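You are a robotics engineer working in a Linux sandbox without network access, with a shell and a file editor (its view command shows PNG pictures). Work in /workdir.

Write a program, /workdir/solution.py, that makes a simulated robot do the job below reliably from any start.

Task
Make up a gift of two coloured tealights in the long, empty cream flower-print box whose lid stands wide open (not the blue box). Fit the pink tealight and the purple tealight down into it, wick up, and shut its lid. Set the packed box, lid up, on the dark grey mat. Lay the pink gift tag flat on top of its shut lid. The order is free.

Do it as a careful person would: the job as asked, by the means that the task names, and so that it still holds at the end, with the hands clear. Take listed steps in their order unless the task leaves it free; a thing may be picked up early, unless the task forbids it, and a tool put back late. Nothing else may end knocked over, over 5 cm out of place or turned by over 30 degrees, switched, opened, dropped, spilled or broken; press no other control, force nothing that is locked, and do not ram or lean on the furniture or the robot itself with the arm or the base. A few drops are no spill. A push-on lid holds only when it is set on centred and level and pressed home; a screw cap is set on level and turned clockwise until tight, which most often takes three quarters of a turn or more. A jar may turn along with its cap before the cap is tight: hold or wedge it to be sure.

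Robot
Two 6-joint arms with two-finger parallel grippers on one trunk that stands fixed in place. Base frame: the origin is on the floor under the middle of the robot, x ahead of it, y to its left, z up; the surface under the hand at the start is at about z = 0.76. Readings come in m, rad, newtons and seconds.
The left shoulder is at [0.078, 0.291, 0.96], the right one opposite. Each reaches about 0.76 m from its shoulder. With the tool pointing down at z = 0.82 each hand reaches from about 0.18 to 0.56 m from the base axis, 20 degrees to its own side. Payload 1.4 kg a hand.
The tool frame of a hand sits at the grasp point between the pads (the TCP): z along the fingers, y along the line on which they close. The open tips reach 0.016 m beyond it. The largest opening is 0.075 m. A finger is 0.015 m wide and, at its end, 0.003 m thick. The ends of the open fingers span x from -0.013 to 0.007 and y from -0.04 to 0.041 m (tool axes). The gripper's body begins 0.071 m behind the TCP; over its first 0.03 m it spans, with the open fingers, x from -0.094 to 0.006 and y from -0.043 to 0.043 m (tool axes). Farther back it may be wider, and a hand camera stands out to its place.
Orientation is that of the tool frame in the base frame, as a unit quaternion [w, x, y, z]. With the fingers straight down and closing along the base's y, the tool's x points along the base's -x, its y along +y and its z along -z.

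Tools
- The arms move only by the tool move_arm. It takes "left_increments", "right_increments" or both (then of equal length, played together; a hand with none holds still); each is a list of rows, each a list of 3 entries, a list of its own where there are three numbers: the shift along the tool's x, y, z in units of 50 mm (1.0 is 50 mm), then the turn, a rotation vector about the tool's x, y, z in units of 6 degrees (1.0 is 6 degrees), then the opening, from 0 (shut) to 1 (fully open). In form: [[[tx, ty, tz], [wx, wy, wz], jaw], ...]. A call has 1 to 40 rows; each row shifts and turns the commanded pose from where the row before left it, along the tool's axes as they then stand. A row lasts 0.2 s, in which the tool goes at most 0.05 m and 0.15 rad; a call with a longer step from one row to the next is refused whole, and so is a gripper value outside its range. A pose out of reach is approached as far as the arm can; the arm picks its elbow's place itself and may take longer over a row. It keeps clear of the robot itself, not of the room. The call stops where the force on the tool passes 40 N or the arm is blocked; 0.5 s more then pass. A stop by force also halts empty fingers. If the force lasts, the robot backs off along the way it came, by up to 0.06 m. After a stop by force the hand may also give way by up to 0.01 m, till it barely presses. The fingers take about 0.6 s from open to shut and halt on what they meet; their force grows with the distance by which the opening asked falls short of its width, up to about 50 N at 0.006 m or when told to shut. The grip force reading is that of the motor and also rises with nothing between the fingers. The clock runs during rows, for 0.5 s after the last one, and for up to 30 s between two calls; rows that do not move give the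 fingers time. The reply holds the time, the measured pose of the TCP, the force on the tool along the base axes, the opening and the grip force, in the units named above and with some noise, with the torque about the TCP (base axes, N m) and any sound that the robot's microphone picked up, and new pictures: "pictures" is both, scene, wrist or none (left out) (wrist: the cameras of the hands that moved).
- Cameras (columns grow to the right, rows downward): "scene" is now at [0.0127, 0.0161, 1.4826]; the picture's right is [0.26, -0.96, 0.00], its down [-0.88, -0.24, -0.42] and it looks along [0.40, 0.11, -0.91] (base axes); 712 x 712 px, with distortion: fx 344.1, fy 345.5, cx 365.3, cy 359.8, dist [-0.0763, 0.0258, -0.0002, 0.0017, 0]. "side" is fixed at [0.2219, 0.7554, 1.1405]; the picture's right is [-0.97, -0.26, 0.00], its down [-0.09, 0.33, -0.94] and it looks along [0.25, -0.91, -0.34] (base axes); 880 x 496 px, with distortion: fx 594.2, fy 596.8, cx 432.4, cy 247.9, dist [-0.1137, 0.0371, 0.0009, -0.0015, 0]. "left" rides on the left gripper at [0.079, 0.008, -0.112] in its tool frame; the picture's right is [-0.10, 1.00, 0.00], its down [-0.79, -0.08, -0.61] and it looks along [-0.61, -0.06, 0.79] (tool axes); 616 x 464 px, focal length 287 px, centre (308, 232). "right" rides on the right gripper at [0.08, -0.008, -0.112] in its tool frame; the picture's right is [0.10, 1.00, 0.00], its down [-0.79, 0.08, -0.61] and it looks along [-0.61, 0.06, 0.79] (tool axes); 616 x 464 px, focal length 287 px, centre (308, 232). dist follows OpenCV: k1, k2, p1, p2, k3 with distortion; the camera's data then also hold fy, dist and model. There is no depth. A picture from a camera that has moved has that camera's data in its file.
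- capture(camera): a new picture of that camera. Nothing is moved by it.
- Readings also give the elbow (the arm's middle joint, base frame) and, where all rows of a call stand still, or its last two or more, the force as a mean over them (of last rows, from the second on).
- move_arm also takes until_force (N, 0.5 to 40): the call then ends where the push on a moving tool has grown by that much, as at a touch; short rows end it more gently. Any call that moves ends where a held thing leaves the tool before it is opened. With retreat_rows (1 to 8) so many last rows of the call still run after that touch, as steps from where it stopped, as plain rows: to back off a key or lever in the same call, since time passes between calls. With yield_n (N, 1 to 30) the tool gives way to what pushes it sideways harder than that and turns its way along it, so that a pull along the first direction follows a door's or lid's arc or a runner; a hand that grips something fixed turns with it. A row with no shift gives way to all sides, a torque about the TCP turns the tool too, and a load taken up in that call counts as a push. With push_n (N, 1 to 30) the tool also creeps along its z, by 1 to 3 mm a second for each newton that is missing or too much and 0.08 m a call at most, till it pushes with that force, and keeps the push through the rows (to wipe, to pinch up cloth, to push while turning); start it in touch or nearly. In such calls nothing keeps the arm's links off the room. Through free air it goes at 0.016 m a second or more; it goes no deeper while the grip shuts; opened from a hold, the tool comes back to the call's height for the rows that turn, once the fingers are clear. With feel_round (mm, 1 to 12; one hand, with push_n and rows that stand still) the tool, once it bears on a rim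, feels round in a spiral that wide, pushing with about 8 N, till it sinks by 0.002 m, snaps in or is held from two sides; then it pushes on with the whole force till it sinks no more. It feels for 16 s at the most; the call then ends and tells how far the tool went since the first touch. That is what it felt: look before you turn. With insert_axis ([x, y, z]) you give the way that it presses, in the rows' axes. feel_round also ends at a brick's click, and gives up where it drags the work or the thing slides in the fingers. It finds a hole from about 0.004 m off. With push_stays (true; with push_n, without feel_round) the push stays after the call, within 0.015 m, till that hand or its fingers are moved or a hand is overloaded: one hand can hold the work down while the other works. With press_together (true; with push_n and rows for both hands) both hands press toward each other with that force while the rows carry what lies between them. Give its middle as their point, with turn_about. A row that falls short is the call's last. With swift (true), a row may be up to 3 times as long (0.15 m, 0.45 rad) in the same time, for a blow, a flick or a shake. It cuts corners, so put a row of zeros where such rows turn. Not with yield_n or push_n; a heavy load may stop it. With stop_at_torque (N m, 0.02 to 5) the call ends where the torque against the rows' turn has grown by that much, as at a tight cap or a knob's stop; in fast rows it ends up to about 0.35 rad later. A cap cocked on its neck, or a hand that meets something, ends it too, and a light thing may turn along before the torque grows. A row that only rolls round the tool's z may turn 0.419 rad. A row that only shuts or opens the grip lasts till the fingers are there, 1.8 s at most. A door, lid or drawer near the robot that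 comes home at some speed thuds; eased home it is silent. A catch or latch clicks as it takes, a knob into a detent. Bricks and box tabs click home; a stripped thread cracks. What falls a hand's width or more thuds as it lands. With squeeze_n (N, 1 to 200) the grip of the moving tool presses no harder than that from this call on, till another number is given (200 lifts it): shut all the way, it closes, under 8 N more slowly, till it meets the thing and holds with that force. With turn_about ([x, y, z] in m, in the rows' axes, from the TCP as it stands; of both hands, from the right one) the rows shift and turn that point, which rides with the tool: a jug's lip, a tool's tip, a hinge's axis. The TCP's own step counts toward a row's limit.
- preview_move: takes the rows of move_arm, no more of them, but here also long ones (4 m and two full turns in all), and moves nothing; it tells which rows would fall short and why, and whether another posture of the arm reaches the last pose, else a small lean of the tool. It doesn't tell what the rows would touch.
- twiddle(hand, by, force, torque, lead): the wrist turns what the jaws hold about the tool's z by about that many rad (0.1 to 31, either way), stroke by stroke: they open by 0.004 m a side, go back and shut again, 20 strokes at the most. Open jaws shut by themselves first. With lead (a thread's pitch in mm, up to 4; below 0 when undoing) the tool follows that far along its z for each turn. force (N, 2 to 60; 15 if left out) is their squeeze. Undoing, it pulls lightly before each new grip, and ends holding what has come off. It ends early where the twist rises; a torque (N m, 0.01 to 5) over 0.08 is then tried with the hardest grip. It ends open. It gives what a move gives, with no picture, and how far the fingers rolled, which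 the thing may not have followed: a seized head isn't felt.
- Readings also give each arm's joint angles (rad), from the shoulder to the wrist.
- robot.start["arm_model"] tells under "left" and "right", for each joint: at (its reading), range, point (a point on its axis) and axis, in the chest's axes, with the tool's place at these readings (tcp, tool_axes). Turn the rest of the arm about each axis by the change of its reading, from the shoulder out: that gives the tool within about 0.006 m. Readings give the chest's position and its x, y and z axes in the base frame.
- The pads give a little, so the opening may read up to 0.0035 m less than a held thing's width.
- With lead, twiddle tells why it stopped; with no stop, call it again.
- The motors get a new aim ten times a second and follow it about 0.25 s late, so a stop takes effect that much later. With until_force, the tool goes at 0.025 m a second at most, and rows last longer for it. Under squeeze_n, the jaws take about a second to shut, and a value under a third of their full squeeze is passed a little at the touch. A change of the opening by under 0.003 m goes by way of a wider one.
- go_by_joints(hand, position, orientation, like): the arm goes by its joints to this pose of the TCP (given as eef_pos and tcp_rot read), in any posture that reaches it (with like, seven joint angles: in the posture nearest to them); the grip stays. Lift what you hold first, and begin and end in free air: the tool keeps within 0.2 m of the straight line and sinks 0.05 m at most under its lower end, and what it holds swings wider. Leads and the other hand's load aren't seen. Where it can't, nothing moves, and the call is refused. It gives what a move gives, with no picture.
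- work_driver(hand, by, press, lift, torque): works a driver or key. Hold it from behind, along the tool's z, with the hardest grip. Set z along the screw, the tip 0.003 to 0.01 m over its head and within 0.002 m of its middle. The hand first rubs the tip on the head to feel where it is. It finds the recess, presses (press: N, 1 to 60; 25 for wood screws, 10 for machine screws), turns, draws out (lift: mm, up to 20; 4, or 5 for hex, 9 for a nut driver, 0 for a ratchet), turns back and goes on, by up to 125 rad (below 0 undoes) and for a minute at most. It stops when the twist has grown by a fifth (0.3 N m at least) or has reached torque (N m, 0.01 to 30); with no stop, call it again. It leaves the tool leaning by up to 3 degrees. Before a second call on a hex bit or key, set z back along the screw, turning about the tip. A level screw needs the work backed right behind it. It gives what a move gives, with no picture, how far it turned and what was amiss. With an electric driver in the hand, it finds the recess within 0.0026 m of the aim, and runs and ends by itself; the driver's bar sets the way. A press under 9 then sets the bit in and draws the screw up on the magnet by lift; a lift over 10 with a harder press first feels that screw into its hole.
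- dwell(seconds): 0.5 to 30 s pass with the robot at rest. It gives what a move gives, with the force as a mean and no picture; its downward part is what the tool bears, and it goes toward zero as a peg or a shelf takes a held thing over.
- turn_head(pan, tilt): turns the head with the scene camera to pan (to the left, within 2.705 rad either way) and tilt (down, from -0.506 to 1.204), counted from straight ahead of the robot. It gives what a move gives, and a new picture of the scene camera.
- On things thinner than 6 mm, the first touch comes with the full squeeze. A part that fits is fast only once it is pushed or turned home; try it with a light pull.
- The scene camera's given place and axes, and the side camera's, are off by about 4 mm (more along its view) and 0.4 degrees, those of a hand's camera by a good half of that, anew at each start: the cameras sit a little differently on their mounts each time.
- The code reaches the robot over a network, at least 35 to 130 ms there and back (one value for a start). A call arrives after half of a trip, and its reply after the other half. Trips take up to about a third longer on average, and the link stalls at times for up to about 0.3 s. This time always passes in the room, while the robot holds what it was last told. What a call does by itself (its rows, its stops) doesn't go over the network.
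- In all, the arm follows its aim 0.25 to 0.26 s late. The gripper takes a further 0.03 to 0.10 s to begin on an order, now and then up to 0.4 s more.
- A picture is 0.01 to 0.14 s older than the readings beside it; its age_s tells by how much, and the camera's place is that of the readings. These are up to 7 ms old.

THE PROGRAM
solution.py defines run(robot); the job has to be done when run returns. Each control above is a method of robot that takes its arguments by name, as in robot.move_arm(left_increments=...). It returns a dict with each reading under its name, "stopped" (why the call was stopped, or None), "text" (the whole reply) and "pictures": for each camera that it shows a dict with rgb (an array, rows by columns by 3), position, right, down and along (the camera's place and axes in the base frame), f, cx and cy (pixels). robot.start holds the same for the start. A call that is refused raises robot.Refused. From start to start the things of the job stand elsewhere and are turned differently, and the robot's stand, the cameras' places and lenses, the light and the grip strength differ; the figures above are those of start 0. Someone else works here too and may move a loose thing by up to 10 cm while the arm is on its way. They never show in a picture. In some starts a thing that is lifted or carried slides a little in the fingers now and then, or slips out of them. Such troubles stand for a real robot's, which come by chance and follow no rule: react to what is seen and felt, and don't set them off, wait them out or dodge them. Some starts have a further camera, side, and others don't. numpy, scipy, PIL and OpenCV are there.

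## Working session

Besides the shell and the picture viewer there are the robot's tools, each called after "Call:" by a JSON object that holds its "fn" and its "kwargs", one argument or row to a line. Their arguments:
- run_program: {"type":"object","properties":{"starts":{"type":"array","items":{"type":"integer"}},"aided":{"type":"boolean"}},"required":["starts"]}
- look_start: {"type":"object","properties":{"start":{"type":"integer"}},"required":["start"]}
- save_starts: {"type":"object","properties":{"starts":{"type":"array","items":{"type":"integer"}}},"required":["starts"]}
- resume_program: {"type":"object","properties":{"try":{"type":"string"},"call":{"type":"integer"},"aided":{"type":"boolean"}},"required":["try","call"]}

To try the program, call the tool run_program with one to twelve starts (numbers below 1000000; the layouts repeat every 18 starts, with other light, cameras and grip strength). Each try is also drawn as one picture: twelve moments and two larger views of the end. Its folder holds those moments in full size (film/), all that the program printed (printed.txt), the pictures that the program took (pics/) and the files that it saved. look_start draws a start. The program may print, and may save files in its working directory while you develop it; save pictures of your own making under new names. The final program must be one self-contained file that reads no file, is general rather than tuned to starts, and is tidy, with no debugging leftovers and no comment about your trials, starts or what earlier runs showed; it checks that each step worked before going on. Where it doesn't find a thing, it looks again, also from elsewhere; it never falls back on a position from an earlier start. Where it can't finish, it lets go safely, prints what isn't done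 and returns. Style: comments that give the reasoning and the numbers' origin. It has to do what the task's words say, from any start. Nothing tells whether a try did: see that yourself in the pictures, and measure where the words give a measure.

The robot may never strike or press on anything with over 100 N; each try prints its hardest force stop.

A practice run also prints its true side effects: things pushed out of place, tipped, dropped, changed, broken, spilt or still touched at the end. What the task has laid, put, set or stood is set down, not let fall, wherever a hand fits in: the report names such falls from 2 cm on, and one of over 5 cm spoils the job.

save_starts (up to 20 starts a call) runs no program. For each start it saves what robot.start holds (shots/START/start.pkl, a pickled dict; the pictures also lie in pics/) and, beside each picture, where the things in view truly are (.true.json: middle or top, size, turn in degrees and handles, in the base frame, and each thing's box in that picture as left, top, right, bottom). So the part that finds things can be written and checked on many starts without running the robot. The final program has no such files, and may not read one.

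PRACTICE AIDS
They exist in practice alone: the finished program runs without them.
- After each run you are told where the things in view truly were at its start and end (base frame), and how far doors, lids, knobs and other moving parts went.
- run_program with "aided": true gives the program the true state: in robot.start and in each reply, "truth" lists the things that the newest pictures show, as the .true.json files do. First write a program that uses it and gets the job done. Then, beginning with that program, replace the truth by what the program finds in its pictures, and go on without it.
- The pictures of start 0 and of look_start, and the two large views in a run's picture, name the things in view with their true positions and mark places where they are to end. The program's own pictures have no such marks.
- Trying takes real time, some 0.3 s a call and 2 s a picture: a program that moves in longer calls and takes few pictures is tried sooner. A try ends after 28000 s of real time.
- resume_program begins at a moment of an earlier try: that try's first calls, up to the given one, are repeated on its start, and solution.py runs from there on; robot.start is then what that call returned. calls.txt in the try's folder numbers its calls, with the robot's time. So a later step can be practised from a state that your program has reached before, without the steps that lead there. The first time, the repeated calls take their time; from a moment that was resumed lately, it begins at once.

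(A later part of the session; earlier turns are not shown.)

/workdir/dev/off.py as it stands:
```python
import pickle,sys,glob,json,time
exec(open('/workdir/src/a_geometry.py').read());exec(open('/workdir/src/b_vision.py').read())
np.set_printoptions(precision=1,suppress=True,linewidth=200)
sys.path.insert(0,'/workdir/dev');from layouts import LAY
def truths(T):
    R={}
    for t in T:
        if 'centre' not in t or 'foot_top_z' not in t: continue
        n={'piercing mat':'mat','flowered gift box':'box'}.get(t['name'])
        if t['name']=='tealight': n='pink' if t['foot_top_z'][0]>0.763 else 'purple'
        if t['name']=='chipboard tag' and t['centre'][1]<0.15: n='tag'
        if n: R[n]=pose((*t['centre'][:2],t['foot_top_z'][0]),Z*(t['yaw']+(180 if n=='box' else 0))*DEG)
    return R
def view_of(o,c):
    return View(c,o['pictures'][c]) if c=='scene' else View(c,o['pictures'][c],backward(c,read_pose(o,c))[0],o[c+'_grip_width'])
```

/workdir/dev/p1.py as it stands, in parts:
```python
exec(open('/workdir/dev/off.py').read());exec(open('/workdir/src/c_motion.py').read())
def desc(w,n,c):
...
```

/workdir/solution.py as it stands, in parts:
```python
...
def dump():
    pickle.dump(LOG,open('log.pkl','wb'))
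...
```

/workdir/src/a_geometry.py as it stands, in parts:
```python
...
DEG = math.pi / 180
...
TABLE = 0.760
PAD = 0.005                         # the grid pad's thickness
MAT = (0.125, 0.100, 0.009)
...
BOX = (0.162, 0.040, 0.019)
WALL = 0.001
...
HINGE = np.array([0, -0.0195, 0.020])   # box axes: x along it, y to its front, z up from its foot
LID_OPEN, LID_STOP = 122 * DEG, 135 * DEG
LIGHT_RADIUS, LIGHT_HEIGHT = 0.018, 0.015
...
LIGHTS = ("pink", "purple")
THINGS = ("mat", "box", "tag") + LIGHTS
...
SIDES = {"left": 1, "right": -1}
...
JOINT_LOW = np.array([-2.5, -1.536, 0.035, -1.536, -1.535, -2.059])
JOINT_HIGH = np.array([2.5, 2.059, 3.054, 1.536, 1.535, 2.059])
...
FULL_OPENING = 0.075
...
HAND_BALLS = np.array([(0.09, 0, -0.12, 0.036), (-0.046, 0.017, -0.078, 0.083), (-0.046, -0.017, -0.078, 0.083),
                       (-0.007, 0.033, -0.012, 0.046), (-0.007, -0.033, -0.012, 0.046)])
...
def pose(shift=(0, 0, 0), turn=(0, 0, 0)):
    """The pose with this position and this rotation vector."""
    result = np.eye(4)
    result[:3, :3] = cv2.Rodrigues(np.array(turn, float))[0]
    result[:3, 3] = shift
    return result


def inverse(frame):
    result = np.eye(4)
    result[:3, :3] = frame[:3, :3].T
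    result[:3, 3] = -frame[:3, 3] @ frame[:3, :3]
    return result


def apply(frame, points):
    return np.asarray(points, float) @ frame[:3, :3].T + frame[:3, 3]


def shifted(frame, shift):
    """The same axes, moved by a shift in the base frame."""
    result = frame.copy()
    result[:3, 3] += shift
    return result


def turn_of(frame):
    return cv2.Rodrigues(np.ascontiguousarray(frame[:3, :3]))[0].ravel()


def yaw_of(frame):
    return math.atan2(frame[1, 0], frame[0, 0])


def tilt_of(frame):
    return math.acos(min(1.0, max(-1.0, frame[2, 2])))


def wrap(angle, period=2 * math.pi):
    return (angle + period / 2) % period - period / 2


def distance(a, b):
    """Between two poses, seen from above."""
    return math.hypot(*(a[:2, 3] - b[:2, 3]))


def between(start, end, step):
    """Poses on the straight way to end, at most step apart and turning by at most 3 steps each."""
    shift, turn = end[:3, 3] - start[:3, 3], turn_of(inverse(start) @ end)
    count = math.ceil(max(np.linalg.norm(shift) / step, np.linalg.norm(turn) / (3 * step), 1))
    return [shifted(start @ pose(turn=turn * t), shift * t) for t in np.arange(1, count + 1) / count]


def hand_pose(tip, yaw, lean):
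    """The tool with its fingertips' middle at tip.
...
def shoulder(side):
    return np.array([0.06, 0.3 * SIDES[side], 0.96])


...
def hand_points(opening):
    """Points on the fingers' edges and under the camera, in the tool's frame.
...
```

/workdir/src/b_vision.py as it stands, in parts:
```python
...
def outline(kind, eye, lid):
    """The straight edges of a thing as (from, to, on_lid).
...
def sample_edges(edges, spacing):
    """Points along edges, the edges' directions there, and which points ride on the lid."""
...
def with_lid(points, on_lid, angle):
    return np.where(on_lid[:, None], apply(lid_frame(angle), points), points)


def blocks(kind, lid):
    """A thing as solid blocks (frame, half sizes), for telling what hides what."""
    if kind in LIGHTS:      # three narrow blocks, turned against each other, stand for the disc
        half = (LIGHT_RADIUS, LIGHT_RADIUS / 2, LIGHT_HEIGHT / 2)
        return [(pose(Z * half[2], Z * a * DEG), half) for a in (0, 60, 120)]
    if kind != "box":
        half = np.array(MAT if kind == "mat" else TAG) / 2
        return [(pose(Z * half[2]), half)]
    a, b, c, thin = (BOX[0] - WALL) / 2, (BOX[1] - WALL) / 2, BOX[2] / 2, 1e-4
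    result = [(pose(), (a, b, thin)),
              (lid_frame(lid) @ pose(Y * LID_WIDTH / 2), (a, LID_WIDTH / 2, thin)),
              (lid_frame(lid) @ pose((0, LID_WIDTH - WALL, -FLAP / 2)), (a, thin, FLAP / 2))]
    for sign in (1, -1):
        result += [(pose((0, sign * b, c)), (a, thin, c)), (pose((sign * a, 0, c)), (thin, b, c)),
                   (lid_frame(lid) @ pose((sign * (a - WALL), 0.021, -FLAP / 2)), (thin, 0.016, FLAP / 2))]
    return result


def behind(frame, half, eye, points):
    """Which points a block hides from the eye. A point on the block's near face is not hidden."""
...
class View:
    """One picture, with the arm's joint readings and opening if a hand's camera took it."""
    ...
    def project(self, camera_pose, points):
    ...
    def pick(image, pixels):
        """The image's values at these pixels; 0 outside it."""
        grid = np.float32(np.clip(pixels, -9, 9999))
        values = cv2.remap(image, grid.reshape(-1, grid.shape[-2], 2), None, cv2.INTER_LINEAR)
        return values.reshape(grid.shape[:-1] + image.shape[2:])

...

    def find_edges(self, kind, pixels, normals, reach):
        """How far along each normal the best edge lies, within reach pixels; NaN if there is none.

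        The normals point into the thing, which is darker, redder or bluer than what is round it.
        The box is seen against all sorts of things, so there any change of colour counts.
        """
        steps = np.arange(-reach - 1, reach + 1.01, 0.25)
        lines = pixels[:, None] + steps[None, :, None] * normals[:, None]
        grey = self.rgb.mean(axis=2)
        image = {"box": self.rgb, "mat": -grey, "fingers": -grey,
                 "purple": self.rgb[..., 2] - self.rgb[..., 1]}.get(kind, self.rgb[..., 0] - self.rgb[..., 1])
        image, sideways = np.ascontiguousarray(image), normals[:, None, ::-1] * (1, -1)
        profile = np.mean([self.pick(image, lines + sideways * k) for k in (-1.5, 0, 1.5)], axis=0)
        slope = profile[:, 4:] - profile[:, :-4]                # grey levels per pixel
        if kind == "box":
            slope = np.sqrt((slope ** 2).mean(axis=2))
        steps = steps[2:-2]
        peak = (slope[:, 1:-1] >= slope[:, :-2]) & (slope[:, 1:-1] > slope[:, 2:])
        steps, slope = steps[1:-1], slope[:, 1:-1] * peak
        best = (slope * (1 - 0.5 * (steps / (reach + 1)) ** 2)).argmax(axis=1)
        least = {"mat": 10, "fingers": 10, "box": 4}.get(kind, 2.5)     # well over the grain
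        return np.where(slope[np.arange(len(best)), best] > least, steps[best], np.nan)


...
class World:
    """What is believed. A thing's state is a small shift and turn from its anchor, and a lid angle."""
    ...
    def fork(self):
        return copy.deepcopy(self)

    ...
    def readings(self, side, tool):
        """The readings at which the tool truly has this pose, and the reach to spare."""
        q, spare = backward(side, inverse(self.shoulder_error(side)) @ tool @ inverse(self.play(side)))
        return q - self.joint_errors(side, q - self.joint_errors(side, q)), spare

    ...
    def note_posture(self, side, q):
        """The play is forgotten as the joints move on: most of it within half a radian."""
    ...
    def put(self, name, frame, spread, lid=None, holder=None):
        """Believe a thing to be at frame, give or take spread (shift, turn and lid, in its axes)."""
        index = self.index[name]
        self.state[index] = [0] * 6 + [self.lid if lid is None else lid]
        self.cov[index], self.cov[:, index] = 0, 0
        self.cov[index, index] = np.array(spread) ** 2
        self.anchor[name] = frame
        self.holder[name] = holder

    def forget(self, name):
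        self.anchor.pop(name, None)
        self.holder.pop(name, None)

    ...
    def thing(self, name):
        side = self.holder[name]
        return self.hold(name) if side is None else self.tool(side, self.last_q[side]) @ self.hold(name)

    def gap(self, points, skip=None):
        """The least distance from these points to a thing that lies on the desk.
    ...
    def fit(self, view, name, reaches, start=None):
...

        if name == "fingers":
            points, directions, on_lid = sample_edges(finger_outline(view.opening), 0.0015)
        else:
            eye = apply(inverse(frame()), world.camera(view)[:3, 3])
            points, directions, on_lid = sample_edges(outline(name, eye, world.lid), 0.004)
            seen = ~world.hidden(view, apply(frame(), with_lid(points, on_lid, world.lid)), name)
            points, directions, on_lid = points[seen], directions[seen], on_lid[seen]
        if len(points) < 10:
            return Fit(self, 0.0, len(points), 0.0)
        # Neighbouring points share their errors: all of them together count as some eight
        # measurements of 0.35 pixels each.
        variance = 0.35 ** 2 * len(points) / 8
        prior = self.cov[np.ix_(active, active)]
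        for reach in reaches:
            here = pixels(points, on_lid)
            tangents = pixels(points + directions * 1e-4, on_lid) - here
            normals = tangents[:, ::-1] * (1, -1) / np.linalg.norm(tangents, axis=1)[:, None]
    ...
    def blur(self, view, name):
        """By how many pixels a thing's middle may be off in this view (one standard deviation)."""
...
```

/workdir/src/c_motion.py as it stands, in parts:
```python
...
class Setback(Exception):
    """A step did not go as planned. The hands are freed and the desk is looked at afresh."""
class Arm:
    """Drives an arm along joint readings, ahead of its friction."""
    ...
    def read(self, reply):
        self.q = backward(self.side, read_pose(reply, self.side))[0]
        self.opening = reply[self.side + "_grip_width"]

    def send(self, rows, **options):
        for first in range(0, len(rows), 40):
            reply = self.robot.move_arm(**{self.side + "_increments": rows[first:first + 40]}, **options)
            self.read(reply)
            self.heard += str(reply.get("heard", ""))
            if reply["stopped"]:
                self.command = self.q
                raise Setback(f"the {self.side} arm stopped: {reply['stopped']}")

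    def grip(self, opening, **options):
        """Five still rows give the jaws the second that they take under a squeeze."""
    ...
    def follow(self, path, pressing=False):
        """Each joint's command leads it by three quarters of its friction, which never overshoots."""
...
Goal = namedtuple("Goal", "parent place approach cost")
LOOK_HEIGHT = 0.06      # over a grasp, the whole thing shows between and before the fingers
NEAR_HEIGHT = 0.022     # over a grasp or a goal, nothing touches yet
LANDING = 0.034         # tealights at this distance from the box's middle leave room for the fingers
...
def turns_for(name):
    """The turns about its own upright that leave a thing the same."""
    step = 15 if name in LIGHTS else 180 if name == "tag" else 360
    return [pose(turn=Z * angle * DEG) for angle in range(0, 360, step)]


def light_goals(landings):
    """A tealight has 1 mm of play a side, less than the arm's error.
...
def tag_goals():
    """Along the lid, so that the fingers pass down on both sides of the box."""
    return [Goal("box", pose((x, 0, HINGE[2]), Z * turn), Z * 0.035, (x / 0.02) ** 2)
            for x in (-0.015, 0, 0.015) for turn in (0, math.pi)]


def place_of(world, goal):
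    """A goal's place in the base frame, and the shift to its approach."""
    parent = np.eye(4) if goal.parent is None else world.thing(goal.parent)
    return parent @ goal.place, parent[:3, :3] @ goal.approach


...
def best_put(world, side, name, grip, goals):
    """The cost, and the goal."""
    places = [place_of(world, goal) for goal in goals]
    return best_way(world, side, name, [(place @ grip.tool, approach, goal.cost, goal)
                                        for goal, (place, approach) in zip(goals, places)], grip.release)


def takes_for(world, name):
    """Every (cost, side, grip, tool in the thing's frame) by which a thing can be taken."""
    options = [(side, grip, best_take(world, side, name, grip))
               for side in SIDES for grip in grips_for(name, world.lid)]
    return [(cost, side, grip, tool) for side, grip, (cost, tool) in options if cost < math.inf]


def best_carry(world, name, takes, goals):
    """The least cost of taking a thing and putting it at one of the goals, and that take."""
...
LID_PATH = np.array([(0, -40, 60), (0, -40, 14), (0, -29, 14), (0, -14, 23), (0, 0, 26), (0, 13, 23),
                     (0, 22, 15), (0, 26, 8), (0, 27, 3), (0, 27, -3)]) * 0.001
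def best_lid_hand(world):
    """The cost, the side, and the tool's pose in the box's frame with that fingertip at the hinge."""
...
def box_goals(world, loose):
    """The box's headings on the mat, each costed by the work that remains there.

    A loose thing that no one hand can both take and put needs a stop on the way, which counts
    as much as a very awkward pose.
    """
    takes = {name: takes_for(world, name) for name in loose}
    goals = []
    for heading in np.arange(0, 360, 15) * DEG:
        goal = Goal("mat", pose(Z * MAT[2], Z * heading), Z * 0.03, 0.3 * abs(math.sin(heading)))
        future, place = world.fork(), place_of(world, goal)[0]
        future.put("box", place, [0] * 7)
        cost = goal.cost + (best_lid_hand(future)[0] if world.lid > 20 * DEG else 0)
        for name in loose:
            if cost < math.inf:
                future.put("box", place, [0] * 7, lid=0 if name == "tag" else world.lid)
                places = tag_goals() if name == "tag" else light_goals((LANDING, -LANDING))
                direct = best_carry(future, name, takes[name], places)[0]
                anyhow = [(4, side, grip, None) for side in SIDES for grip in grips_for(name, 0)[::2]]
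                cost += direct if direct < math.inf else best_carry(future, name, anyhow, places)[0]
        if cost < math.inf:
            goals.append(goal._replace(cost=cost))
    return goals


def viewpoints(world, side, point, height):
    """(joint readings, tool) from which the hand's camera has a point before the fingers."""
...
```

```bash
cd /workdir && python3 - <<'E'
s=open('src/c_motion.py').read()
s=s.replace('''        future, place = world.fork(), place_of(world, goal)[0]
        future.put("box", place, [0] * 7)
''','''        future, place = world.fork(), place_of(world, goal)[0]
        future.forget("mat")
        if future.gap(apply(place, thing_points("box", world.lid)), skip="box") < 0.006:
            continue
        future = world.fork()
        future.put("box", place, [0] * 7)
''').replace('''                direct = best_carry(future, name, takes[name], places)[0]
''','''                if distance(world.thing(name), place) < 0.17:       # the box may get in the way
                    takes[name] = takes_for(future, name)
                direct = best_carry(future, name, takes[name], places)[0]
''')
open('src/c_motion.py','w').write(s)
s=open('src/b_vision.py').read()
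s=s.replace('''def blocks(kind, lid):''','''def thing_points(kind, lid):
    """Points round a thing's foot and along its upper edges."""
    points, _, on_lid = sample_edges(outline(kind, Z, lid), 0.01)
    return np.vstack([with_lid(points, on_lid, lid), points[~on_lid] * (1, 1, 0)])


def blocks(kind, lid):''')
open('src/b_vision.py','w').write(s)
E
cat > src/d_job.py <<'E'

# ---------------------------------------------------------------------------------------------
# The job
# ---------------------------------------------------------------------------------------------

HEAD_POSES = ((0, 1.05), (0.45, 1.05), (-0.45, 1.05), (0, 1.2), (0, 0.85))      # pan, tilt
# A search's score for the right thing and for its best rival on the desk lie either side of these.
LEAST_SCORE = {"mat": 0.6, "box": 0.68, "tag": 0.82, "pink": 0.72, "purple": 0.76}
MOST_SURPRISE = 25      # chi-squared; six degrees of freedom pass it once in three thousand
REACH = 0.72            # from a shoulder's axis, with the hand leaning as far as it can
CARRY_HEIGHT = 0.032    # over the flat things on the desk, and low enough for a slip to do no harm
EMPTY_HEIGHT = 0.08     # over the open lid


def is_good(fit, name):
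    """The flower print and the shade take some of the box's edges away."""
    return fit.support >= (0.6 if name == "box" else 0.7) and fit.surprise < MOST_SURPRISE


def turned_like(name, place, model):
    """A thing's place, turned as nearly like the model as its symmetry allows."""
    turn = yaw_of(model) - yaw_of(place)
    if name not in LIGHTS:
        turn -= wrap(turn, 2 * math.pi if name == "box" else math.pi)
    return place @ pose(turn=Z * turn)


class Job:
    def __init__(self, robot):
        self.robot = robot
        self.arms = {side: Arm(robot, side) for side in SIDES}
        self.world = World()
        self.calibrated = False
        self.packed = {}        # the tealights seen to sit in the box: their poses in its frame
        self.origin = None      # the hand, its grip and its pose where the held thing was taken
        self.overview = None    # the last picture of the whole desk

    # ----- moving

    def tool(self, side):
        return self.world.tool(side, self.arms[side].q)

    def held(self, side):
        return next((name for name, holder in self.world.holder.items() if holder == side), None)

    def line(self, side, *tools, step, pressing=False):
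        """Take the tool straight through these true poses, by step a row."""
        tools = [self.tool(side), *tools]
        path = [self.world.readings(side, tool)[0] for a, b in zip(tools, tools[1:]) for tool in between(a, b, step)]
        self.arms[side].follow(np.clip(path, JOINT_LOW + 0.02, JOINT_HIGH - 0.02), pressing)
        self.world.note_posture(side, self.arms[side].q)

    def travel(self, side, goal):
        """Swing the joints evenly to the goal, which keeps off the chest; rise over what is in the way."""
        world, name, start = self.world, self.held(side), self.tool(side)
        points, floor, step = hand_points(self.arms[side].jaw * FULL_OPENING), EMPTY_HEIGHT, 0.04
        if name:
            points = np.vstack([hand_points(self.arms[side].opening),
                                apply(world.hold(name), thing_points(name, world.lid))])
            floor, step = CARRY_HEIGHT, 0.02
        first, last = self.arms[side].q, world.readings(side, goal)[0]
        tools, lifts = [], []
        for t in np.linspace(0, 1, 2 + int(np.abs(last - first).max() / (2 * step))):
            tool = world.tool(side, first + (last - first) * t)
            tool[2, 3] = start[2, 3] + (goal[2, 3] - start[2, 3]) * t
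            lift = max(0, TABLE + floor - apply(tool, points)[:, 2].min())
            while world.gap(apply(shifted(tool, Z * lift), points)) < 0.012:    # the arm's error in motion
                lift += 0.005
            tools.append(tool)
            lifts.append(lift)
        self.line(side, *(shifted(tool, Z * max(lifts[max(0, k - 1):k + 2])) for k, tool in enumerate(tools)),
                  goal, step=step)

    def park(self, side):
        """Out to its side and 0.2 m over the desk, an arm hides nothing and is clear of the other."""
        swing = SIDES[side] * 70 * DEG
        tool = hand_pose(apply(pose(shoulder(side), Z * swing), X * 0.27), swing, 0)
        if np.linalg.norm(self.tool(side)[:3, 3] - tool[:3, 3]) > 0.03:
            self.travel(side, tool)

    def use(self, side):
        for other in SIDES:
            if other != side:
                self.park(other)

    # ----- seeing

    def hand_view(self, side):
        """A still row lets the arm come to rest, since the picture is older than the readings."""
        arm = self.arms[side]
        reply = arm.send([[[0, 0, 0], [0, 0, 0], arm.jaw]], pictures="wrist")
        self.world.note_posture(side, arm.q)
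        return View(side, reply["pictures"][side], arm.q, arm.opening)

    def support_height(self, name, place):
        """The height of what lies under a place, and how unsure that is: the pad is not mapped."""
        world = self.world
        if name == "tag" and "box" in world.anchor and not self.lid_open():
            if np.all(np.abs(apply(inverse(world.thing("box")), place[:3, 3])[:2]) < np.array(BOX[:2]) / 2):
                return world.thing("box")[2, 3] + HINGE[2] + WALL, 0.002
        if name == "mat":
            return TABLE, 0.0005
        if "mat" in world.anchor:
            if np.all(np.abs(apply(inverse(world.thing("mat")), place[:3, 3])[:2]) < np.array(MAT[:2]) / 2):
                return TABLE + MAT[2], 0.002
        return TABLE + PAD / 2, 0.003

    def refit(self, view, name, start=None):
        """Take a thing's edges into the belief if they are where the belief allows."""
        reaches = (3, 2, 2, 1.5) if view.q is None else (6, 4, 2, 1.5) if name == "box" else (10, 6, 3, 2)
        fit = self.world.fit(view, name, reaches, start)
        if is_good(fit, name):
            self.world = fit.world
        return is_good(fit, name)

    def find(self, view, name, centre, reach):
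        """Search for a thing; one that is not where the belief allows has been moved."""
        world, known = self.world, name in self.world.anchor
        camera, lid = world.camera(view), world.lid if "box" in world.anchor else LID_OPEN
        foot = world.thing(name)[2, 3] if known else TABLE + PAD / 2
        for score, place in search(view, camera, name, centre, reach, foot, lid):
            if score < LEAST_SCORE[name]:
                break
            if min(distance(place, pose(shoulder(side))) for side in SIDES) > REACH:
                continue
            if known and distance(place, world.thing(name)) < 0.06:
                if self.refit(view, name, turned_like(name, place, world.thing(name))):
                    return True
            # The search took the height for granted, so slide along the ray to the right one.
            height, spread = self.support_height(name, place)
            place[:3, 3] += (place[:3, 3] - camera[:3, 3]) * (height - foot) / (foot - camera[2, 3])
            tilt = 0.004 if name == "mat" else 0.03
            self.world = world.fork()
            self.world.put(name, place, (0.02, 0.02, spread, tilt, tilt, 0.2, 0.1), lid)
            if self.refit(view, name):
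                return True
            self.world = world
        return False

    def loosen(self, name, shift, turn):
        """Allow for what a touch may have done to a thing."""
        spread = [shift, shift, 0.0005, 0.01, 0.01, turn, 0.1]
        self.world.put(name, self.world.thing(name), spread)

    def look(self, side, *wanted):
        """Update all that the hand's camera shows. A wanted thing must be there, and not have moved."""
        view, world = self.hand_view(side), self.world
        name = self.held(side)
        if name:    # between flat pads it can slide and pivot, but not move along their line
            closing = np.abs(world.hold(name)[1, :3])
            spread = [*(0.003 - 0.0025 * closing), *(0.02 + 0.1 * closing), 0.1]
            world.put(name, world.hold(name), spread, holder=side)
            if not self.refit(view, name):
                raise Setback(f"the {name} is not seen in the hand")
        for name in [name for name in THINGS if name in world.anchor and world.holder[name] is None]:
            before = self.world.thing(name)
            if name != "box" and self.world.blur(view, name) > 5 and self.world.fit(view, name, ()).seen > 20:
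                found = self.find(view, name, before[:2, 3], 0.08) or self.refit(view, name)
            else:
                found = self.refit(view, name) or (name in wanted and self.find(view, name, before[:2, 3], 0.04))
            if name in wanted and not (found and distance(before, self.world.thing(name)) < 0.015):
                raise Setback(f"the {name} is not where it was")

    def desk_views(self):
        """Pictures of the desk: from the head turned several ways, then from each hand."""
        for pan, tilt in HEAD_POSES:
            view = View("scene", self.robot.turn_head(pan=pan, tilt=tilt)["pictures"]["scene"])
            if (pan, tilt) == HEAD_POSES[0]:
                self.overview = view
            yield view
        for side, sign in SIDES.items():
            for swing in (25, -15, -50):
                tip = apply(pose(shoulder(side), Z * sign * swing * DEG), (0.3, 0, -0.03))
                self.travel(side, hand_pose(tip, sign * swing * DEG, 0))
                yield self.hand_view(side)
            self.park(side)

    def survey(self):
        """With both arms out of the way, find everything that is not packed."""
        for side in SIDES:
            self.park(side)
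        missing = [name for name in THINGS if name not in self.packed]
        for view in self.desk_views():
            missing = [name for name in missing if not (self.find(view, name, (0.42, 0), 0.62)
                                                        or name in self.world.anchor and self.refit(view, name))]
            if not missing:
                return
        raise Setback("not found: " + ", ".join(missing))

    def calibrate(self, side):
        """The open fingers show the camera's mount, and the level mat shows the joints' offsets.

        Three postures as unlike as can be tell the offsets apart. Until then the hand may be
        0.03 m off, so it keeps well over the desk.
        """
        self.use(side)
        self.arms[side].grip(FULL_OPENING)
        fit = self.world.fit(self.hand_view(side), "fingers", (12, 8, 4, 2, 1.5))
        if is_good(fit, "fingers"):
            self.world = fit.world
        options = viewpoints(self.world, side, self.world.thing("mat")[:3, 3], 0.1)
        options = options or viewpoints(self.world, side, self.world.thing("tag")[:3, 3], 0.1)
        visited = [self.arms[side].q]
        for _ in range(3 if options else 0):
            q, tool = max(options, key=lambda option: min(np.linalg.norm(option[0] - q) for q in visited))
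            visited.append(q)
            self.travel(side, tool)
            self.look(side)

    # ----- handling

    def take(self, side, name, grip, tool):
        """Look twice on the way down, since the thing may be moved until the last moment."""
        arm = self.arms[side]

        def over(height):
            return shifted(self.world.thing(name) @ tool, Z * height)

        self.use(side)
        arm.jaw = grip.opening / FULL_OPENING
        self.travel(side, over(LOOK_HEIGHT))
        self.look(side, name)
        self.line(side, over(NEAR_HEIGHT), step=0.01)
        self.look(side, name)
        self.settle(side, over(NEAR_HEIGHT))
        self.line(side, over(-grip.press), step=0.005, pressing=grip.press > 0)
        arm.grip(0, squeeze_n=grip.squeeze)
        if abs(arm.opening - grip.width) > 0.004:       # the pads give by up to 3.5 mm
            self.loosen(name, 0.005, 0.1)
            raise Setback(f"the {name} is not between the fingers")
        self.origin = side, grip, over(0)
        hold = inverse(self.tool(side)) @ self.world.thing(name) @ tool @ inverse(grip.tool)
        hold[1, 3] = inverse(grip.tool)[1, 3]           # the closing jaws have centred it
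        self.world.put(name, hold, [0] * 7, holder=side)
        self.line(side, over(0) if False else shifted(self.origin[2], Z * 0.03), step=0.007)
        self.look(side)

    def settle(self, side, tool):
        """Correct a small error while nothing touches; under 1.5 mm the friction makes it a lottery."""
        for _ in range(2):
            error = inverse(self.tool(side)) @ tool
            if np.linalg.norm(error[:3, 3]) > 0.0015 or np.linalg.norm(turn_of(error)) > 1 * DEG:
                self.line(side, tool, step=0.003)

    def release(self, side):
        """Open a little and draw back: from a tealight along the tilted fingers, else straight up."""
        name, (_, grip, _) = self.held(side), self.origin
        self.world.put(name, self.world.thing(name), [0.003] * 3 + [0.03] * 3 + [0.1])
        self.origin = None
        self.arms[side].grip(grip.release)
        tool = self.tool(side)
        self.line(side, shifted(tool, (-tool[:3, 2] if name in LIGHTS else Z) * 0.05), step=0.01)

    def put(self, side, name, goals):
        """Aim the thing, not the hand: each look shows anew how it sits in the fingers."""
        goal = best_put(self.world, side, name, self.origin[1]._replace(tool=inverse(self.world.hold(name))), goals)[1]
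        if goal is None:
            raise Setback(f"the {name} cannot be put down as it is held")
        wanted = [goal.parent] if goal.parent else []

        def at(shift):
            return shifted(place_of(self.world, goal)[0], shift) @ inverse(self.world.hold(name))

        self.travel(side, at(place_of(self.world, goal)[1]))
        self.look(side, *wanted)
        near = Z * (NEAR_HEIGHT if name in LIGHTS else 0.01)    # a tealight's goal is 15 mm under the rim
        self.line(side, at(near + Z * 0.006), at(near), step=0.006)
        self.look(side, *wanted)
        self.settle(side, at(near))
        self.line(side, at(-Z * (0 if goal.parent == "box" and name in LIGHTS else 0.001)), step=0.003, pressing=True)
        self.release(side)
        if goal.parent:
            self.loosen(goal.parent, 0.002, 0.02)

    def carry(self, name, goals):
        """Carry a thing to the best of the goals, or else to a bare spot from where that can be done."""
        takes = takes_for(self.world, name)
        take = best_carry(self.world, name, takes, goals)[1]
        if take is None:
            take, goals = self.plan_stop(name, takes, goals)
        _, side, grip, tool = take
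        self.take(side, name, grip, tool)
        self.put(side, name, goals)
        return goals[0].parent is not None

    def plan_stop(self, name, takes, goals):
        """The take and the goals for a stop on the bare desk, between the arms."""
        world, best = self.world, (math.inf, None, None)
        camera = world.camera(self.overview)
        size = 0.11 if name == "box" else 0.065     # the thing and the open fingers
        for x, y in itertools.product(np.arange(0.22, 0.47, 0.04), np.arange(-0.28, 0.41, 0.04)):
            spot = pose((x, y, TABLE))
            if not self.overview.bare(camera, spot, size) or distance(spot, world.thing(name)) < 0.03:
                continue
            for heading in np.arange(0, 360 if name == "box" else 180, 30) * DEG:
                future = world.fork()
                future.put(name, spot @ pose(turn=Z * heading), [0] * 7)
                stops = [Goal(None, future.thing(name) @ turn, Z * 0.03, 0) for turn in turns_for(name)]
                cost, take = best_carry(world, name, takes, stops)
                if cost < best[0]:
                    cost += best_carry(future, name, takes_for(future, name), goals)[0]
                if cost < best[0]:
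                    best = cost, take, stops
                if name in LIGHTS:
                    break
        if best[1] is None:
            raise Setback(f"no hand can bring the {name} to its place")
        return best[1:]

    def free_hands(self):
        """Set a held thing back where it was taken, open the jaws a little and rise."""
        for side, arm in self.arms.items():
            name = self.held(side)
            if name:
                _, grip, tool = self.origin
                if abs(arm.opening - grip.width) < 0.004:
                    self.travel(side, shifted(tool, Z * 0.03))
                    self.line(side, tool, step=0.005, pressing=True)
                self.release(side)
            elif arm.jaw == 0:
                arm.grip(arm.opening + 0.012)

    # ----- the steps

    def lid_open(self):
        return self.world.lid > 4 * DEG

    def in_frame(self, parent, name):
        return inverse(self.world.thing(parent)) @ self.world.thing(name)

    def box_is_set(self):
        """Its middle is well inside the mat, whose half width is 0.05 m, and it stands level."""
        box = self.in_frame("mat", "box")
        return math.hypot(*box[:2, 3]) < 0.025 and tilt_of(box) < 4 * DEG

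    def tag_is_laid(self):
        """Its middle is over the inner half of the lid, at the lid's height, and it lies flat."""
        tag = self.in_frame("box", "tag")
        return (abs(tag[0, 3]) < 0.04 and abs(tag[1, 3]) < 0.01 and abs(tag[2, 3] - HINGE[2]) < 0.006
                and tilt_of(tag) < 6 * DEG)

    def set_box(self):
        loose = [name for name in LIGHTS + ("tag",) if name not in self.packed]
        goals = box_goals(self.world, loose)
        if not goals:
            raise Setback("the box cannot be worked on the mat")
        self.carry("box", goals)

    def inspect(self, *names):
        """Look into the box along its length, and note which of these tealights sit flat on its floor."""
        box = self.world.thing("box")
        inside = apply(box, [(x, y, LIGHT_HEIGHT) for x in np.linspace(-0.06, 0.06, 7) for y in (-0.014, 0.014)])
        options = []
        for side in SIDES:
            for q, tool in viewpoints(self.world, side, box[:3, 3], 0.075):
                eye = apply(tool, HAND_BALLS[0, :3])
                hidden = np.any([behind(box @ frame, half, eye, inside) for frame, half in blocks("box", self.world.lid)], axis=0)
                options.append((hidden.mean() * 5 + np.linalg.norm(eye - box[:3, 3]) * 10
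                                + 0.3 * np.linalg.norm(q - self.arms[side].q), side, tool))
        _, side, tool = min(options, key=lambda option: option[0])
        self.use(side)
        self.arms[side].jaw = 1.0
        self.travel(side, tool)
        for name in names:
            self.world.forget(name)
            self.packed.pop(name, None)
        view = self.look(side, "box")
        box = self.world.thing("box")
        for name in names:
            score, place = search(view, self.world.camera(view), name, box[:2, 3], 0.09, box[2, 3] + WALL, 0, 1)[0]
            self.world.put(name, place, (0.005, 0.005, 0.005, 0.2, 0.2, 0, 0))
            if score < 0.4 or not self.refit(view, name):
                self.world.forget(name)
                continue
            light = self.in_frame("box", name)
            # Lying on a wall, it would be 19 mm higher on that side.
            if abs(light[0, 3]) < 0.066 and abs(light[1, 3]) < 0.005 and light[2, 3] < 0.005 and tilt_of(light) < 10 * DEG:
                self.packed[name] = light
                self.world.forget(name)

    def pack(self, name):
        if np.all(np.abs(self.in_frame("box", name)[:2, 3]) < np.array(BOX[:2]) / 2):
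            self.inspect(name)      # it has slipped into the box, perhaps well
            if name not in self.world.anchor:
                return
        landings = [LANDING, -LANDING]
        for other in self.packed.values():      # a tealight and a finger's room from the other one
            landings = [x for x in (other[0, 3] + 2 * LANDING, other[0, 3] - 2 * LANDING) if abs(x) < 0.05]
            landings = landings or [-math.copysign(0.05, other[0, 3])]
        if self.carry(name, light_goals(landings)):
            self.inspect(name, *self.packed)

    def shut_lid(self):
        """One fingertip swings the lid over and presses it home; the other passes before the box."""
        _, side, tool = best_lid_hand(self.world)
        if side is None:
            raise Setback("no hand reaches the lid")
        arm = self.arms[side]

        def at(shift):
            return self.world.thing("box") @ shifted(tool, shift)

        self.use(side)
        arm.jaw = 1.0
        self.travel(side, at(LID_PATH[0]))
        self.look(side, "box")
        self.settle(side, at(LID_PATH[0]))
        self.line(side, at(LID_PATH[1]), step=0.008)
        arm.heard = ""
        self.line(side, *map(at, LID_PATH[2:]), step=0.004, pressing=True)
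        self.line(side, at(LID_PATH[-1] + Z * 0.06), step=0.01)
        # A lid that has not caught may stand anywhere; the angle that fits the picture best tells.
        view, fits = self.hand_view(side), []
        for lid in np.arange(0, 136, 15) * DEG:
            world = self.world.fork()
            world.put("box", world.thing("box"), (0.003, 0.003, 0.0005, 0.01, 0.01, 0.03, 0.1), lid)
            fits.append(world.fit(view, "box", (6, 4, 2, 1.5)))
        fit = fits[0] if "click" in arm.heard else max(fits, key=lambda fit: fit.support)
        self.world = fit.world
        if "click" in arm.heard:
            self.world.put("box", self.world.thing("box"), (0.002, 0.002, 0.0005, 0.01, 0.01, 0.02, 0), 0)

    def lay_tag(self):
        if self.carry("tag", tag_goals()):
            self.look(self.last_side, "box", "tag")

    def to_do(self):
        """What is still to be done, in order: (words, step)."""
        if not all(name in self.world.anchor or name in self.packed for name in THINGS):
            return [("finding all the things", self.survey)]
        steps = [("setting the box on the mat", self.set_box, self.box_is_set())]
        steps += [(f"packing the {name} tealight", lambda name=name: self.pack(name), name in self.packed)
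                  for name in LIGHTS]
        steps += [("shutting the lid", self.shut_lid, not self.lid_open()),
                  ("laying the tag on the lid", self.lay_tag, self.tag_is_laid())]
        return [(words, step) for words, step, done in steps if not done]


def run(robot):
    job = Job(robot)
    setbacks = 0
    for _ in range(30):
        try:
            job.free_hands()
            job.survey()
            if not job.calibrated:
                for side in SIDES:
                    job.calibrate(side)
                job.calibrated = True
                continue
            steps = job.to_do()
            if not steps:
                print("The gift is made up.")
                return
            steps[0][1]()
        except Setback as setback:
            print("Starting afresh:", setback)
            setbacks += 1
            if setbacks > 3:
                break
    print("Not done:", "; ".join(words for words, _ in job.to_do()))
E
python3 - <<'E'
s=open('/workdir/src/d_job.py').read()
s=s.replace("over(0) if False else shifted","shifted")
s=s.replace('''                raise Setback(f"the {name} is not where it was")
''','''                raise Setback(f"the {name} is not where it was")
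        return view
''')
s=s.replace('''        return goals[0].parent is not None
''','''        return side if goals[0].parent else None
''').replace('''        if self.carry("tag", tag_goals()):
            self.look(self.last_side, "box", "tag")''','''        side = self.carry("tag", tag_goals())
        if side:
            self.look(side, "box", "tag")''')
open('/workdir/src/d_job.py','w').write(s)
s=open('/workdir/src/c_motion.py').read()
s=s.replace('''                raise Setback(f"the {self.side} arm stopped: {reply['stopped']}")
''','''                raise Setback(f"the {self.side} arm stopped: {reply['stopped']}")
        return reply
''')
open('/workdir/src/c_motion.py','w').write(s)
s=open('/workdir/src/b_vision.py').read()
s=s.replace('''    def find_edges(''','''    def bare(self, camera_pose, spot, size):
        """Whether the desk is plain white for size round a spot: no edge, no colour, no pad."""
        x, y = np.meshgrid(*[np.arange(-size, size, 0.003)] * 2)
        pixels = self.project(camera_pose, apply(spot, np.dstack([x, y, x * 0])))
        bright, red, blue = (cv2.blur(self.pick(plane, pixels), (2, 2)) for plane in (self.bright, self.red, self.blue))
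        plain = (bright > -0.4) & (np.hypot(*np.gradient(bright)) < 0.03) & (np.hypot(red, blue) < 0.045)
        return bool(plain[np.hypot(x, y) < size].all())

    def find_edges(''')
s=s.replace('''        if len(points) < 10:
''','''        if len(points) < 10 or not reaches:
''')
s=s.replace('''        self.state[index] = [0] * 6 + [self.lid if lid is None else lid]
        self.cov[index], self.cov[:, index] = 0, 0
        self.cov[index, index] = np.array(spread) ** 2
''','''        self.state[index] = [0] * 6 + [self.lid if lid is None else lid]
        self.cov[index], self.cov[:, index] = 0, 0
        self.cov[index, index] = np.array(spread) ** 2 * ([1] * 5 + [name not in LIGHTS, name == "box"])
''')
open('/workdir/src/b_vision.py','w').write(s)
E
cat > dev/tail.py <<'E'


# ===== DEV LOGGING (not part of the final program)
import pickle, time, traceback, builtins
np.set_printoptions(precision=1, suppress=True, linewidth=220)
_OUT = open('out.txt', 'w'); _LOG = []; _ST = {'t': 0, 'n': 0, 'truth': None, 'job': None}
def _say(*a): _OUT.write(' '.join(map(str, a)) + '\n'); _OUT.flush()
def print(*a): builtins.print(*a); _say('PRINT', *a)
class _Robot:
    def __init__(s, r): s.r = r; s.start = r.start; s.Refused = r.Refused
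    def __getattr__(s, k):
        def f(**kw):
            o = getattr(s.r, k)(**kw); _ST['n'] += 1; _ST['t'] = o.get('t', _ST['t']); _ST['o'] = o
            if o.get('pictures'): _ST['truth'] = o.get('truth')
            if o.get('heard') or o.get('stopped'): _say('   !!', _ST['n'], o.get('heard'), o.get('stopped'))
            return o
        return f
def _wrap(cls, name, before=None, after=None):
    f = getattr(cls, name)
    def g(s, *a, **k):
        b = before(s, *a, **k) if before else None
        r = f(s, *a, **k)
        if after: after(s, r, b, *a, **k)
        return r
    setattr(cls, name, g)
for _n in ('survey', 'calibrate', 'set_box', 'pack', 'inspect', 'shut_lid', 'lay_tag', 'release', 'plan_stop'):
    _wrap(Job, _n, lambda s, *a, _n=_n, **k: _say(f"== {_n} {[x for x in a if isinstance(x,str)]} call {_ST['n']} t={_ST['t']:.0f}"))
_wrap(Job, 'take', lambda s, side, name, grip, tool: _say(f"== take {side} {name} lean {math.degrees(math.acos(-grip.tool[2,2])):.0f} at {grip.tool[:3,3]*1000} call {_ST['n']}"))
_wrap(Job, 'put', lambda s, side, name, goals: _say(f"== put {side} {name} call {_ST['n']}"))
def _line(s, r, b, side, *tools, **k):
    T = s.tool(side); G = tools[-1]
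    _say(f"   {_ST['n']} line {side[0]} to {G[:3,3]*1000} err {(T[:3,3]-G[:3,3])*1000} rot {turn_of(T@inverse(G))/DEG} f {_ST['o'][side+'_ft_force']} w {s.arms[side].opening}")
_wrap(Job, 'line', None, _line)
_wrap(Arm, 'grip', None, lambda s, r, b, *a, **k: _say(f"   {_ST['n']} grip {a} -> {s.opening}"))
def _truth(name, near):
    n = {'mat': 'piercing mat', 'box': 'flowered gift box', 'tag': 'chipboard tag'}.get(name, 'tealight')
    c = [t for t in _ST['truth'] or [] if t['name'] == n and 'centre' in t]
    if not c: return ''
    t = min(c, key=lambda t: np.linalg.norm(np.array(t['centre'][:2]) - near[:2, 3]))
    return f"truth-est {(np.r_[t['centre'][:2], t['foot_top_z'][0]] - near[:3,3])*1000} tilt {t.get('tilt')}"
_FITS = []
_wrap(World, 'fit', None, lambda s, r, b, view, name, reaches, start=None: reaches and _FITS.append((s, r)) or
      reaches and r.seen >= 10 and _say(f"      fit {_ST['n']} {view.camera} {name}{'*' if start is not None else ''} {r.support:.2f}/{r.seen} s{r.surprise:.0f}" + ('' if name == 'fingers' else
      f" d {(r.world.thing(name)[:3,3]-s.thing(name)[:3,3])*1000} at {r.world.thing(name)[:3,3]*1000} tilt {tilt_of(r.world.thing(name))/DEG:.1f}" + (f" yaw {yaw_of(r.world.thing(name))/DEG:.1f}" if name not in LIGHTS else '') + (f" lid {r.world.lid/DEG:.0f}" if name == 'box' else '') + ' ' + _truth(name, r.world.thing(name))) + ('' if is_good(r, name) else ' BAD')))
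_search = search
def search(view, cam, kind, *a, **k):
    r = _search(view, cam, kind, *a, **k); _say(f"      search {kind}", *[f"{s:.2f}@{p[0,3]:.3f},{p[1,3]:.3f}" for s, p in r]); return r
def _keep(s, r, b, *a, **k): _LOG.append((_ST['n'], r.camera, r.q, r.opening, s.world.fork().__dict__, dict(s.packed), _ST['truth']))
_wrap(Job, 'hand_view', None, _keep)
_wrap(Job, 'inspect', None, lambda s, r, b, *a: _say('   packed', {k: (v[:3, 3] * 1000, round(tilt_of(v) / DEG, 1)) for k, v in s.packed.items()}))
_run = run
def run(robot):
    t0 = time.process_time()
    try: _run(_Robot(robot))
    except Exception: _say(traceback.format_exc()); raise
    finally: _say(f"END t={_ST['t']:.0f} cpu={time.process_time()-t0:.0f}"); pickle.dump(_LOG, open('worlds.pkl', 'wb'))
E
cat > build.sh <<'E'
#!/bin/sh
cd /workdir; cat src/a_geometry.py src/b_vision.py src/c_motion.py src/d_job.py > solution.py
[ "$1" = final ] || cat dev/tail.py >> solution.py
python3 -m py_compile solution.py && wc -l solution.py
E
chmod +x build.sh; ./build.sh; python3 - <<'E'
exec(open('/workdir/dev/off.py').read())
for s in range(18):
    T=truths(LAY[s]);sp=[t for t in LAY[s] if 'spool' in t['name']]
    if sp: print(s,round((np.linalg.norm(apply(T['box'],(-0.0805-0.015,0.012,0))[:2]-sp[0]['centre'][:2])-0.0415)*1000),end='; ')
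E
```

```text
1461 solution.py
0 30; 1 23; 2 30; 3 30; 4 30; 5 30; 6 30; 7 30; 8 30; 9 41; 10 30; 11 30; 12 30; 13 30; 14 30; 15 19; 16 52; 17 30; 
```

Call:
{"fn": "run_program", "kwargs": {
  "starts": [4],
  "aided": true
}}

```text
start 4: the program ran to its end; ended at 249 s after 91 calls; force stops 0; side effects: spare tealight is still touched; picture: runs/018_start4/film.png
truly, at the start (base frame, m): tealight middle [0.469, -0.071, 0.772], turned -54.0 degrees; flowered gift box top [0.485, 0.055, 0.766], turned 99.0 degrees; tealight middle [0.549, 0.249, 0.767], turned -168.0 degrees; flowered gift box lid middle [0.455, 0.05, 0.805], turned to 120.2 degrees (shut 0.0, open 135.0); flowered gift box middle [0.485, 0.055, 0.774], turned 99.0 degrees; piercing mat top [0.31, 0.044, 0.769], turned 77.0 degrees; chipboard tag middle [0.246, -0.11, 0.761], turned 150.0 degrees; piercing mat middle [0.31, 0.044, 0.764], turned 80.0 degrees; peach paper sheet middle [0.495, -0.4, 0.76], its own corners [[0.417, -0.298, 0.761], [0.425, -0.508, 0.76], [0.573, -0.502, 0.76], [0.565, -0.292, 0.76]], 100% lying open; ribbon middle [0.55, 0.137, 0.771], its own corners [[0.52, 0.152, 0.776], [0.52, 0.152, 0.767], [0.531, 0.107, 0.767], [0.53, 0.107, 0.776]], 13% lying open; peach ribbon spool middle [0.552, 0.137, 0.771], turned -90.0 degrees; powdered tag middle [0.455, -0.625, 0.761], turned -85.0 degrees; chipboard tag middle [0.465, 0.4, 0.761], turned -82.0 degrees; grid pad middle [0.57, 0.002, 0.762], turned -90.0 degrees; paper piercer middle [0.582, 0.034, 0.77], turned -64.0 degrees; rubber stamp middle [0.63, -0.44, 0.773], turned -80.0 degrees
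truly, at the end (base frame, m): tealight middle [0.348, 0.017, 0.827], turned -6.0 degrees; flowered gift box top [0.31, 0.046, 0.77], turned -9.0 degrees; tealight middle [0.549, 0.249, 0.767], turned -168.0 degrees; flowered gift box lid middle [0.314, 0.075, 0.809], turned to 120.9 degrees (shut 0.0, open 135.0); flowered gift box middle [0.31, 0.046, 0.778], turned -9.0 degrees; piercing mat top [0.31, 0.044, 0.769], turned 76.0 degrees; chipboard tag middle [0.246, -0.11, 0.761], turned 150.0 degrees; piercing mat middle [0.31, 0.044, 0.764], turned 80.0 degrees; bone folder middle [0.529, -0.106, 0.768], turned -148.0 degrees; grid pad middle [0.57, 0.002, 0.762], turned -90.0 degrees; ribbon middle [0.55, 0.137, 0.771], its own corners [[0.52, 0.152, 0.776], [0.52, 0.152, 0.767], [0.531, 0.107, 0.767], [0.53, 0.107, 0.776]], 13% lying open; peach ribbon spool middle [0.552, 0.137, 0.771], turned -90.0 degrees; paper piercer middle [0.582, 0.034, 0.77], turned -64.0 degrees; ball stylus middle [0.559, -0.132, 0.77], turned -164.0 degrees; finished gift middle [0.646, -0.042, 0.782], turned -132.0 degrees; tape runner middle [0.635, -0.178, 0.773], turned 6.0 degrees
truly, parts that move: flowered gift box lid turns from 0 (shut) to 135 (open) degrees: 120.2 at the start, 120.2 to 120.9 on the way, 120.9 at the end
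Starting afresh: the pink is not where it was
Starting afresh: the pink is not seen in the hand
Starting afresh: the pink cannot be put down as it is held
Starting afresh: the pink is not seen in the hand
Not done: packing the pink tealight; packing the purple tealight; shutting the lid; laying the tag on the lid
```

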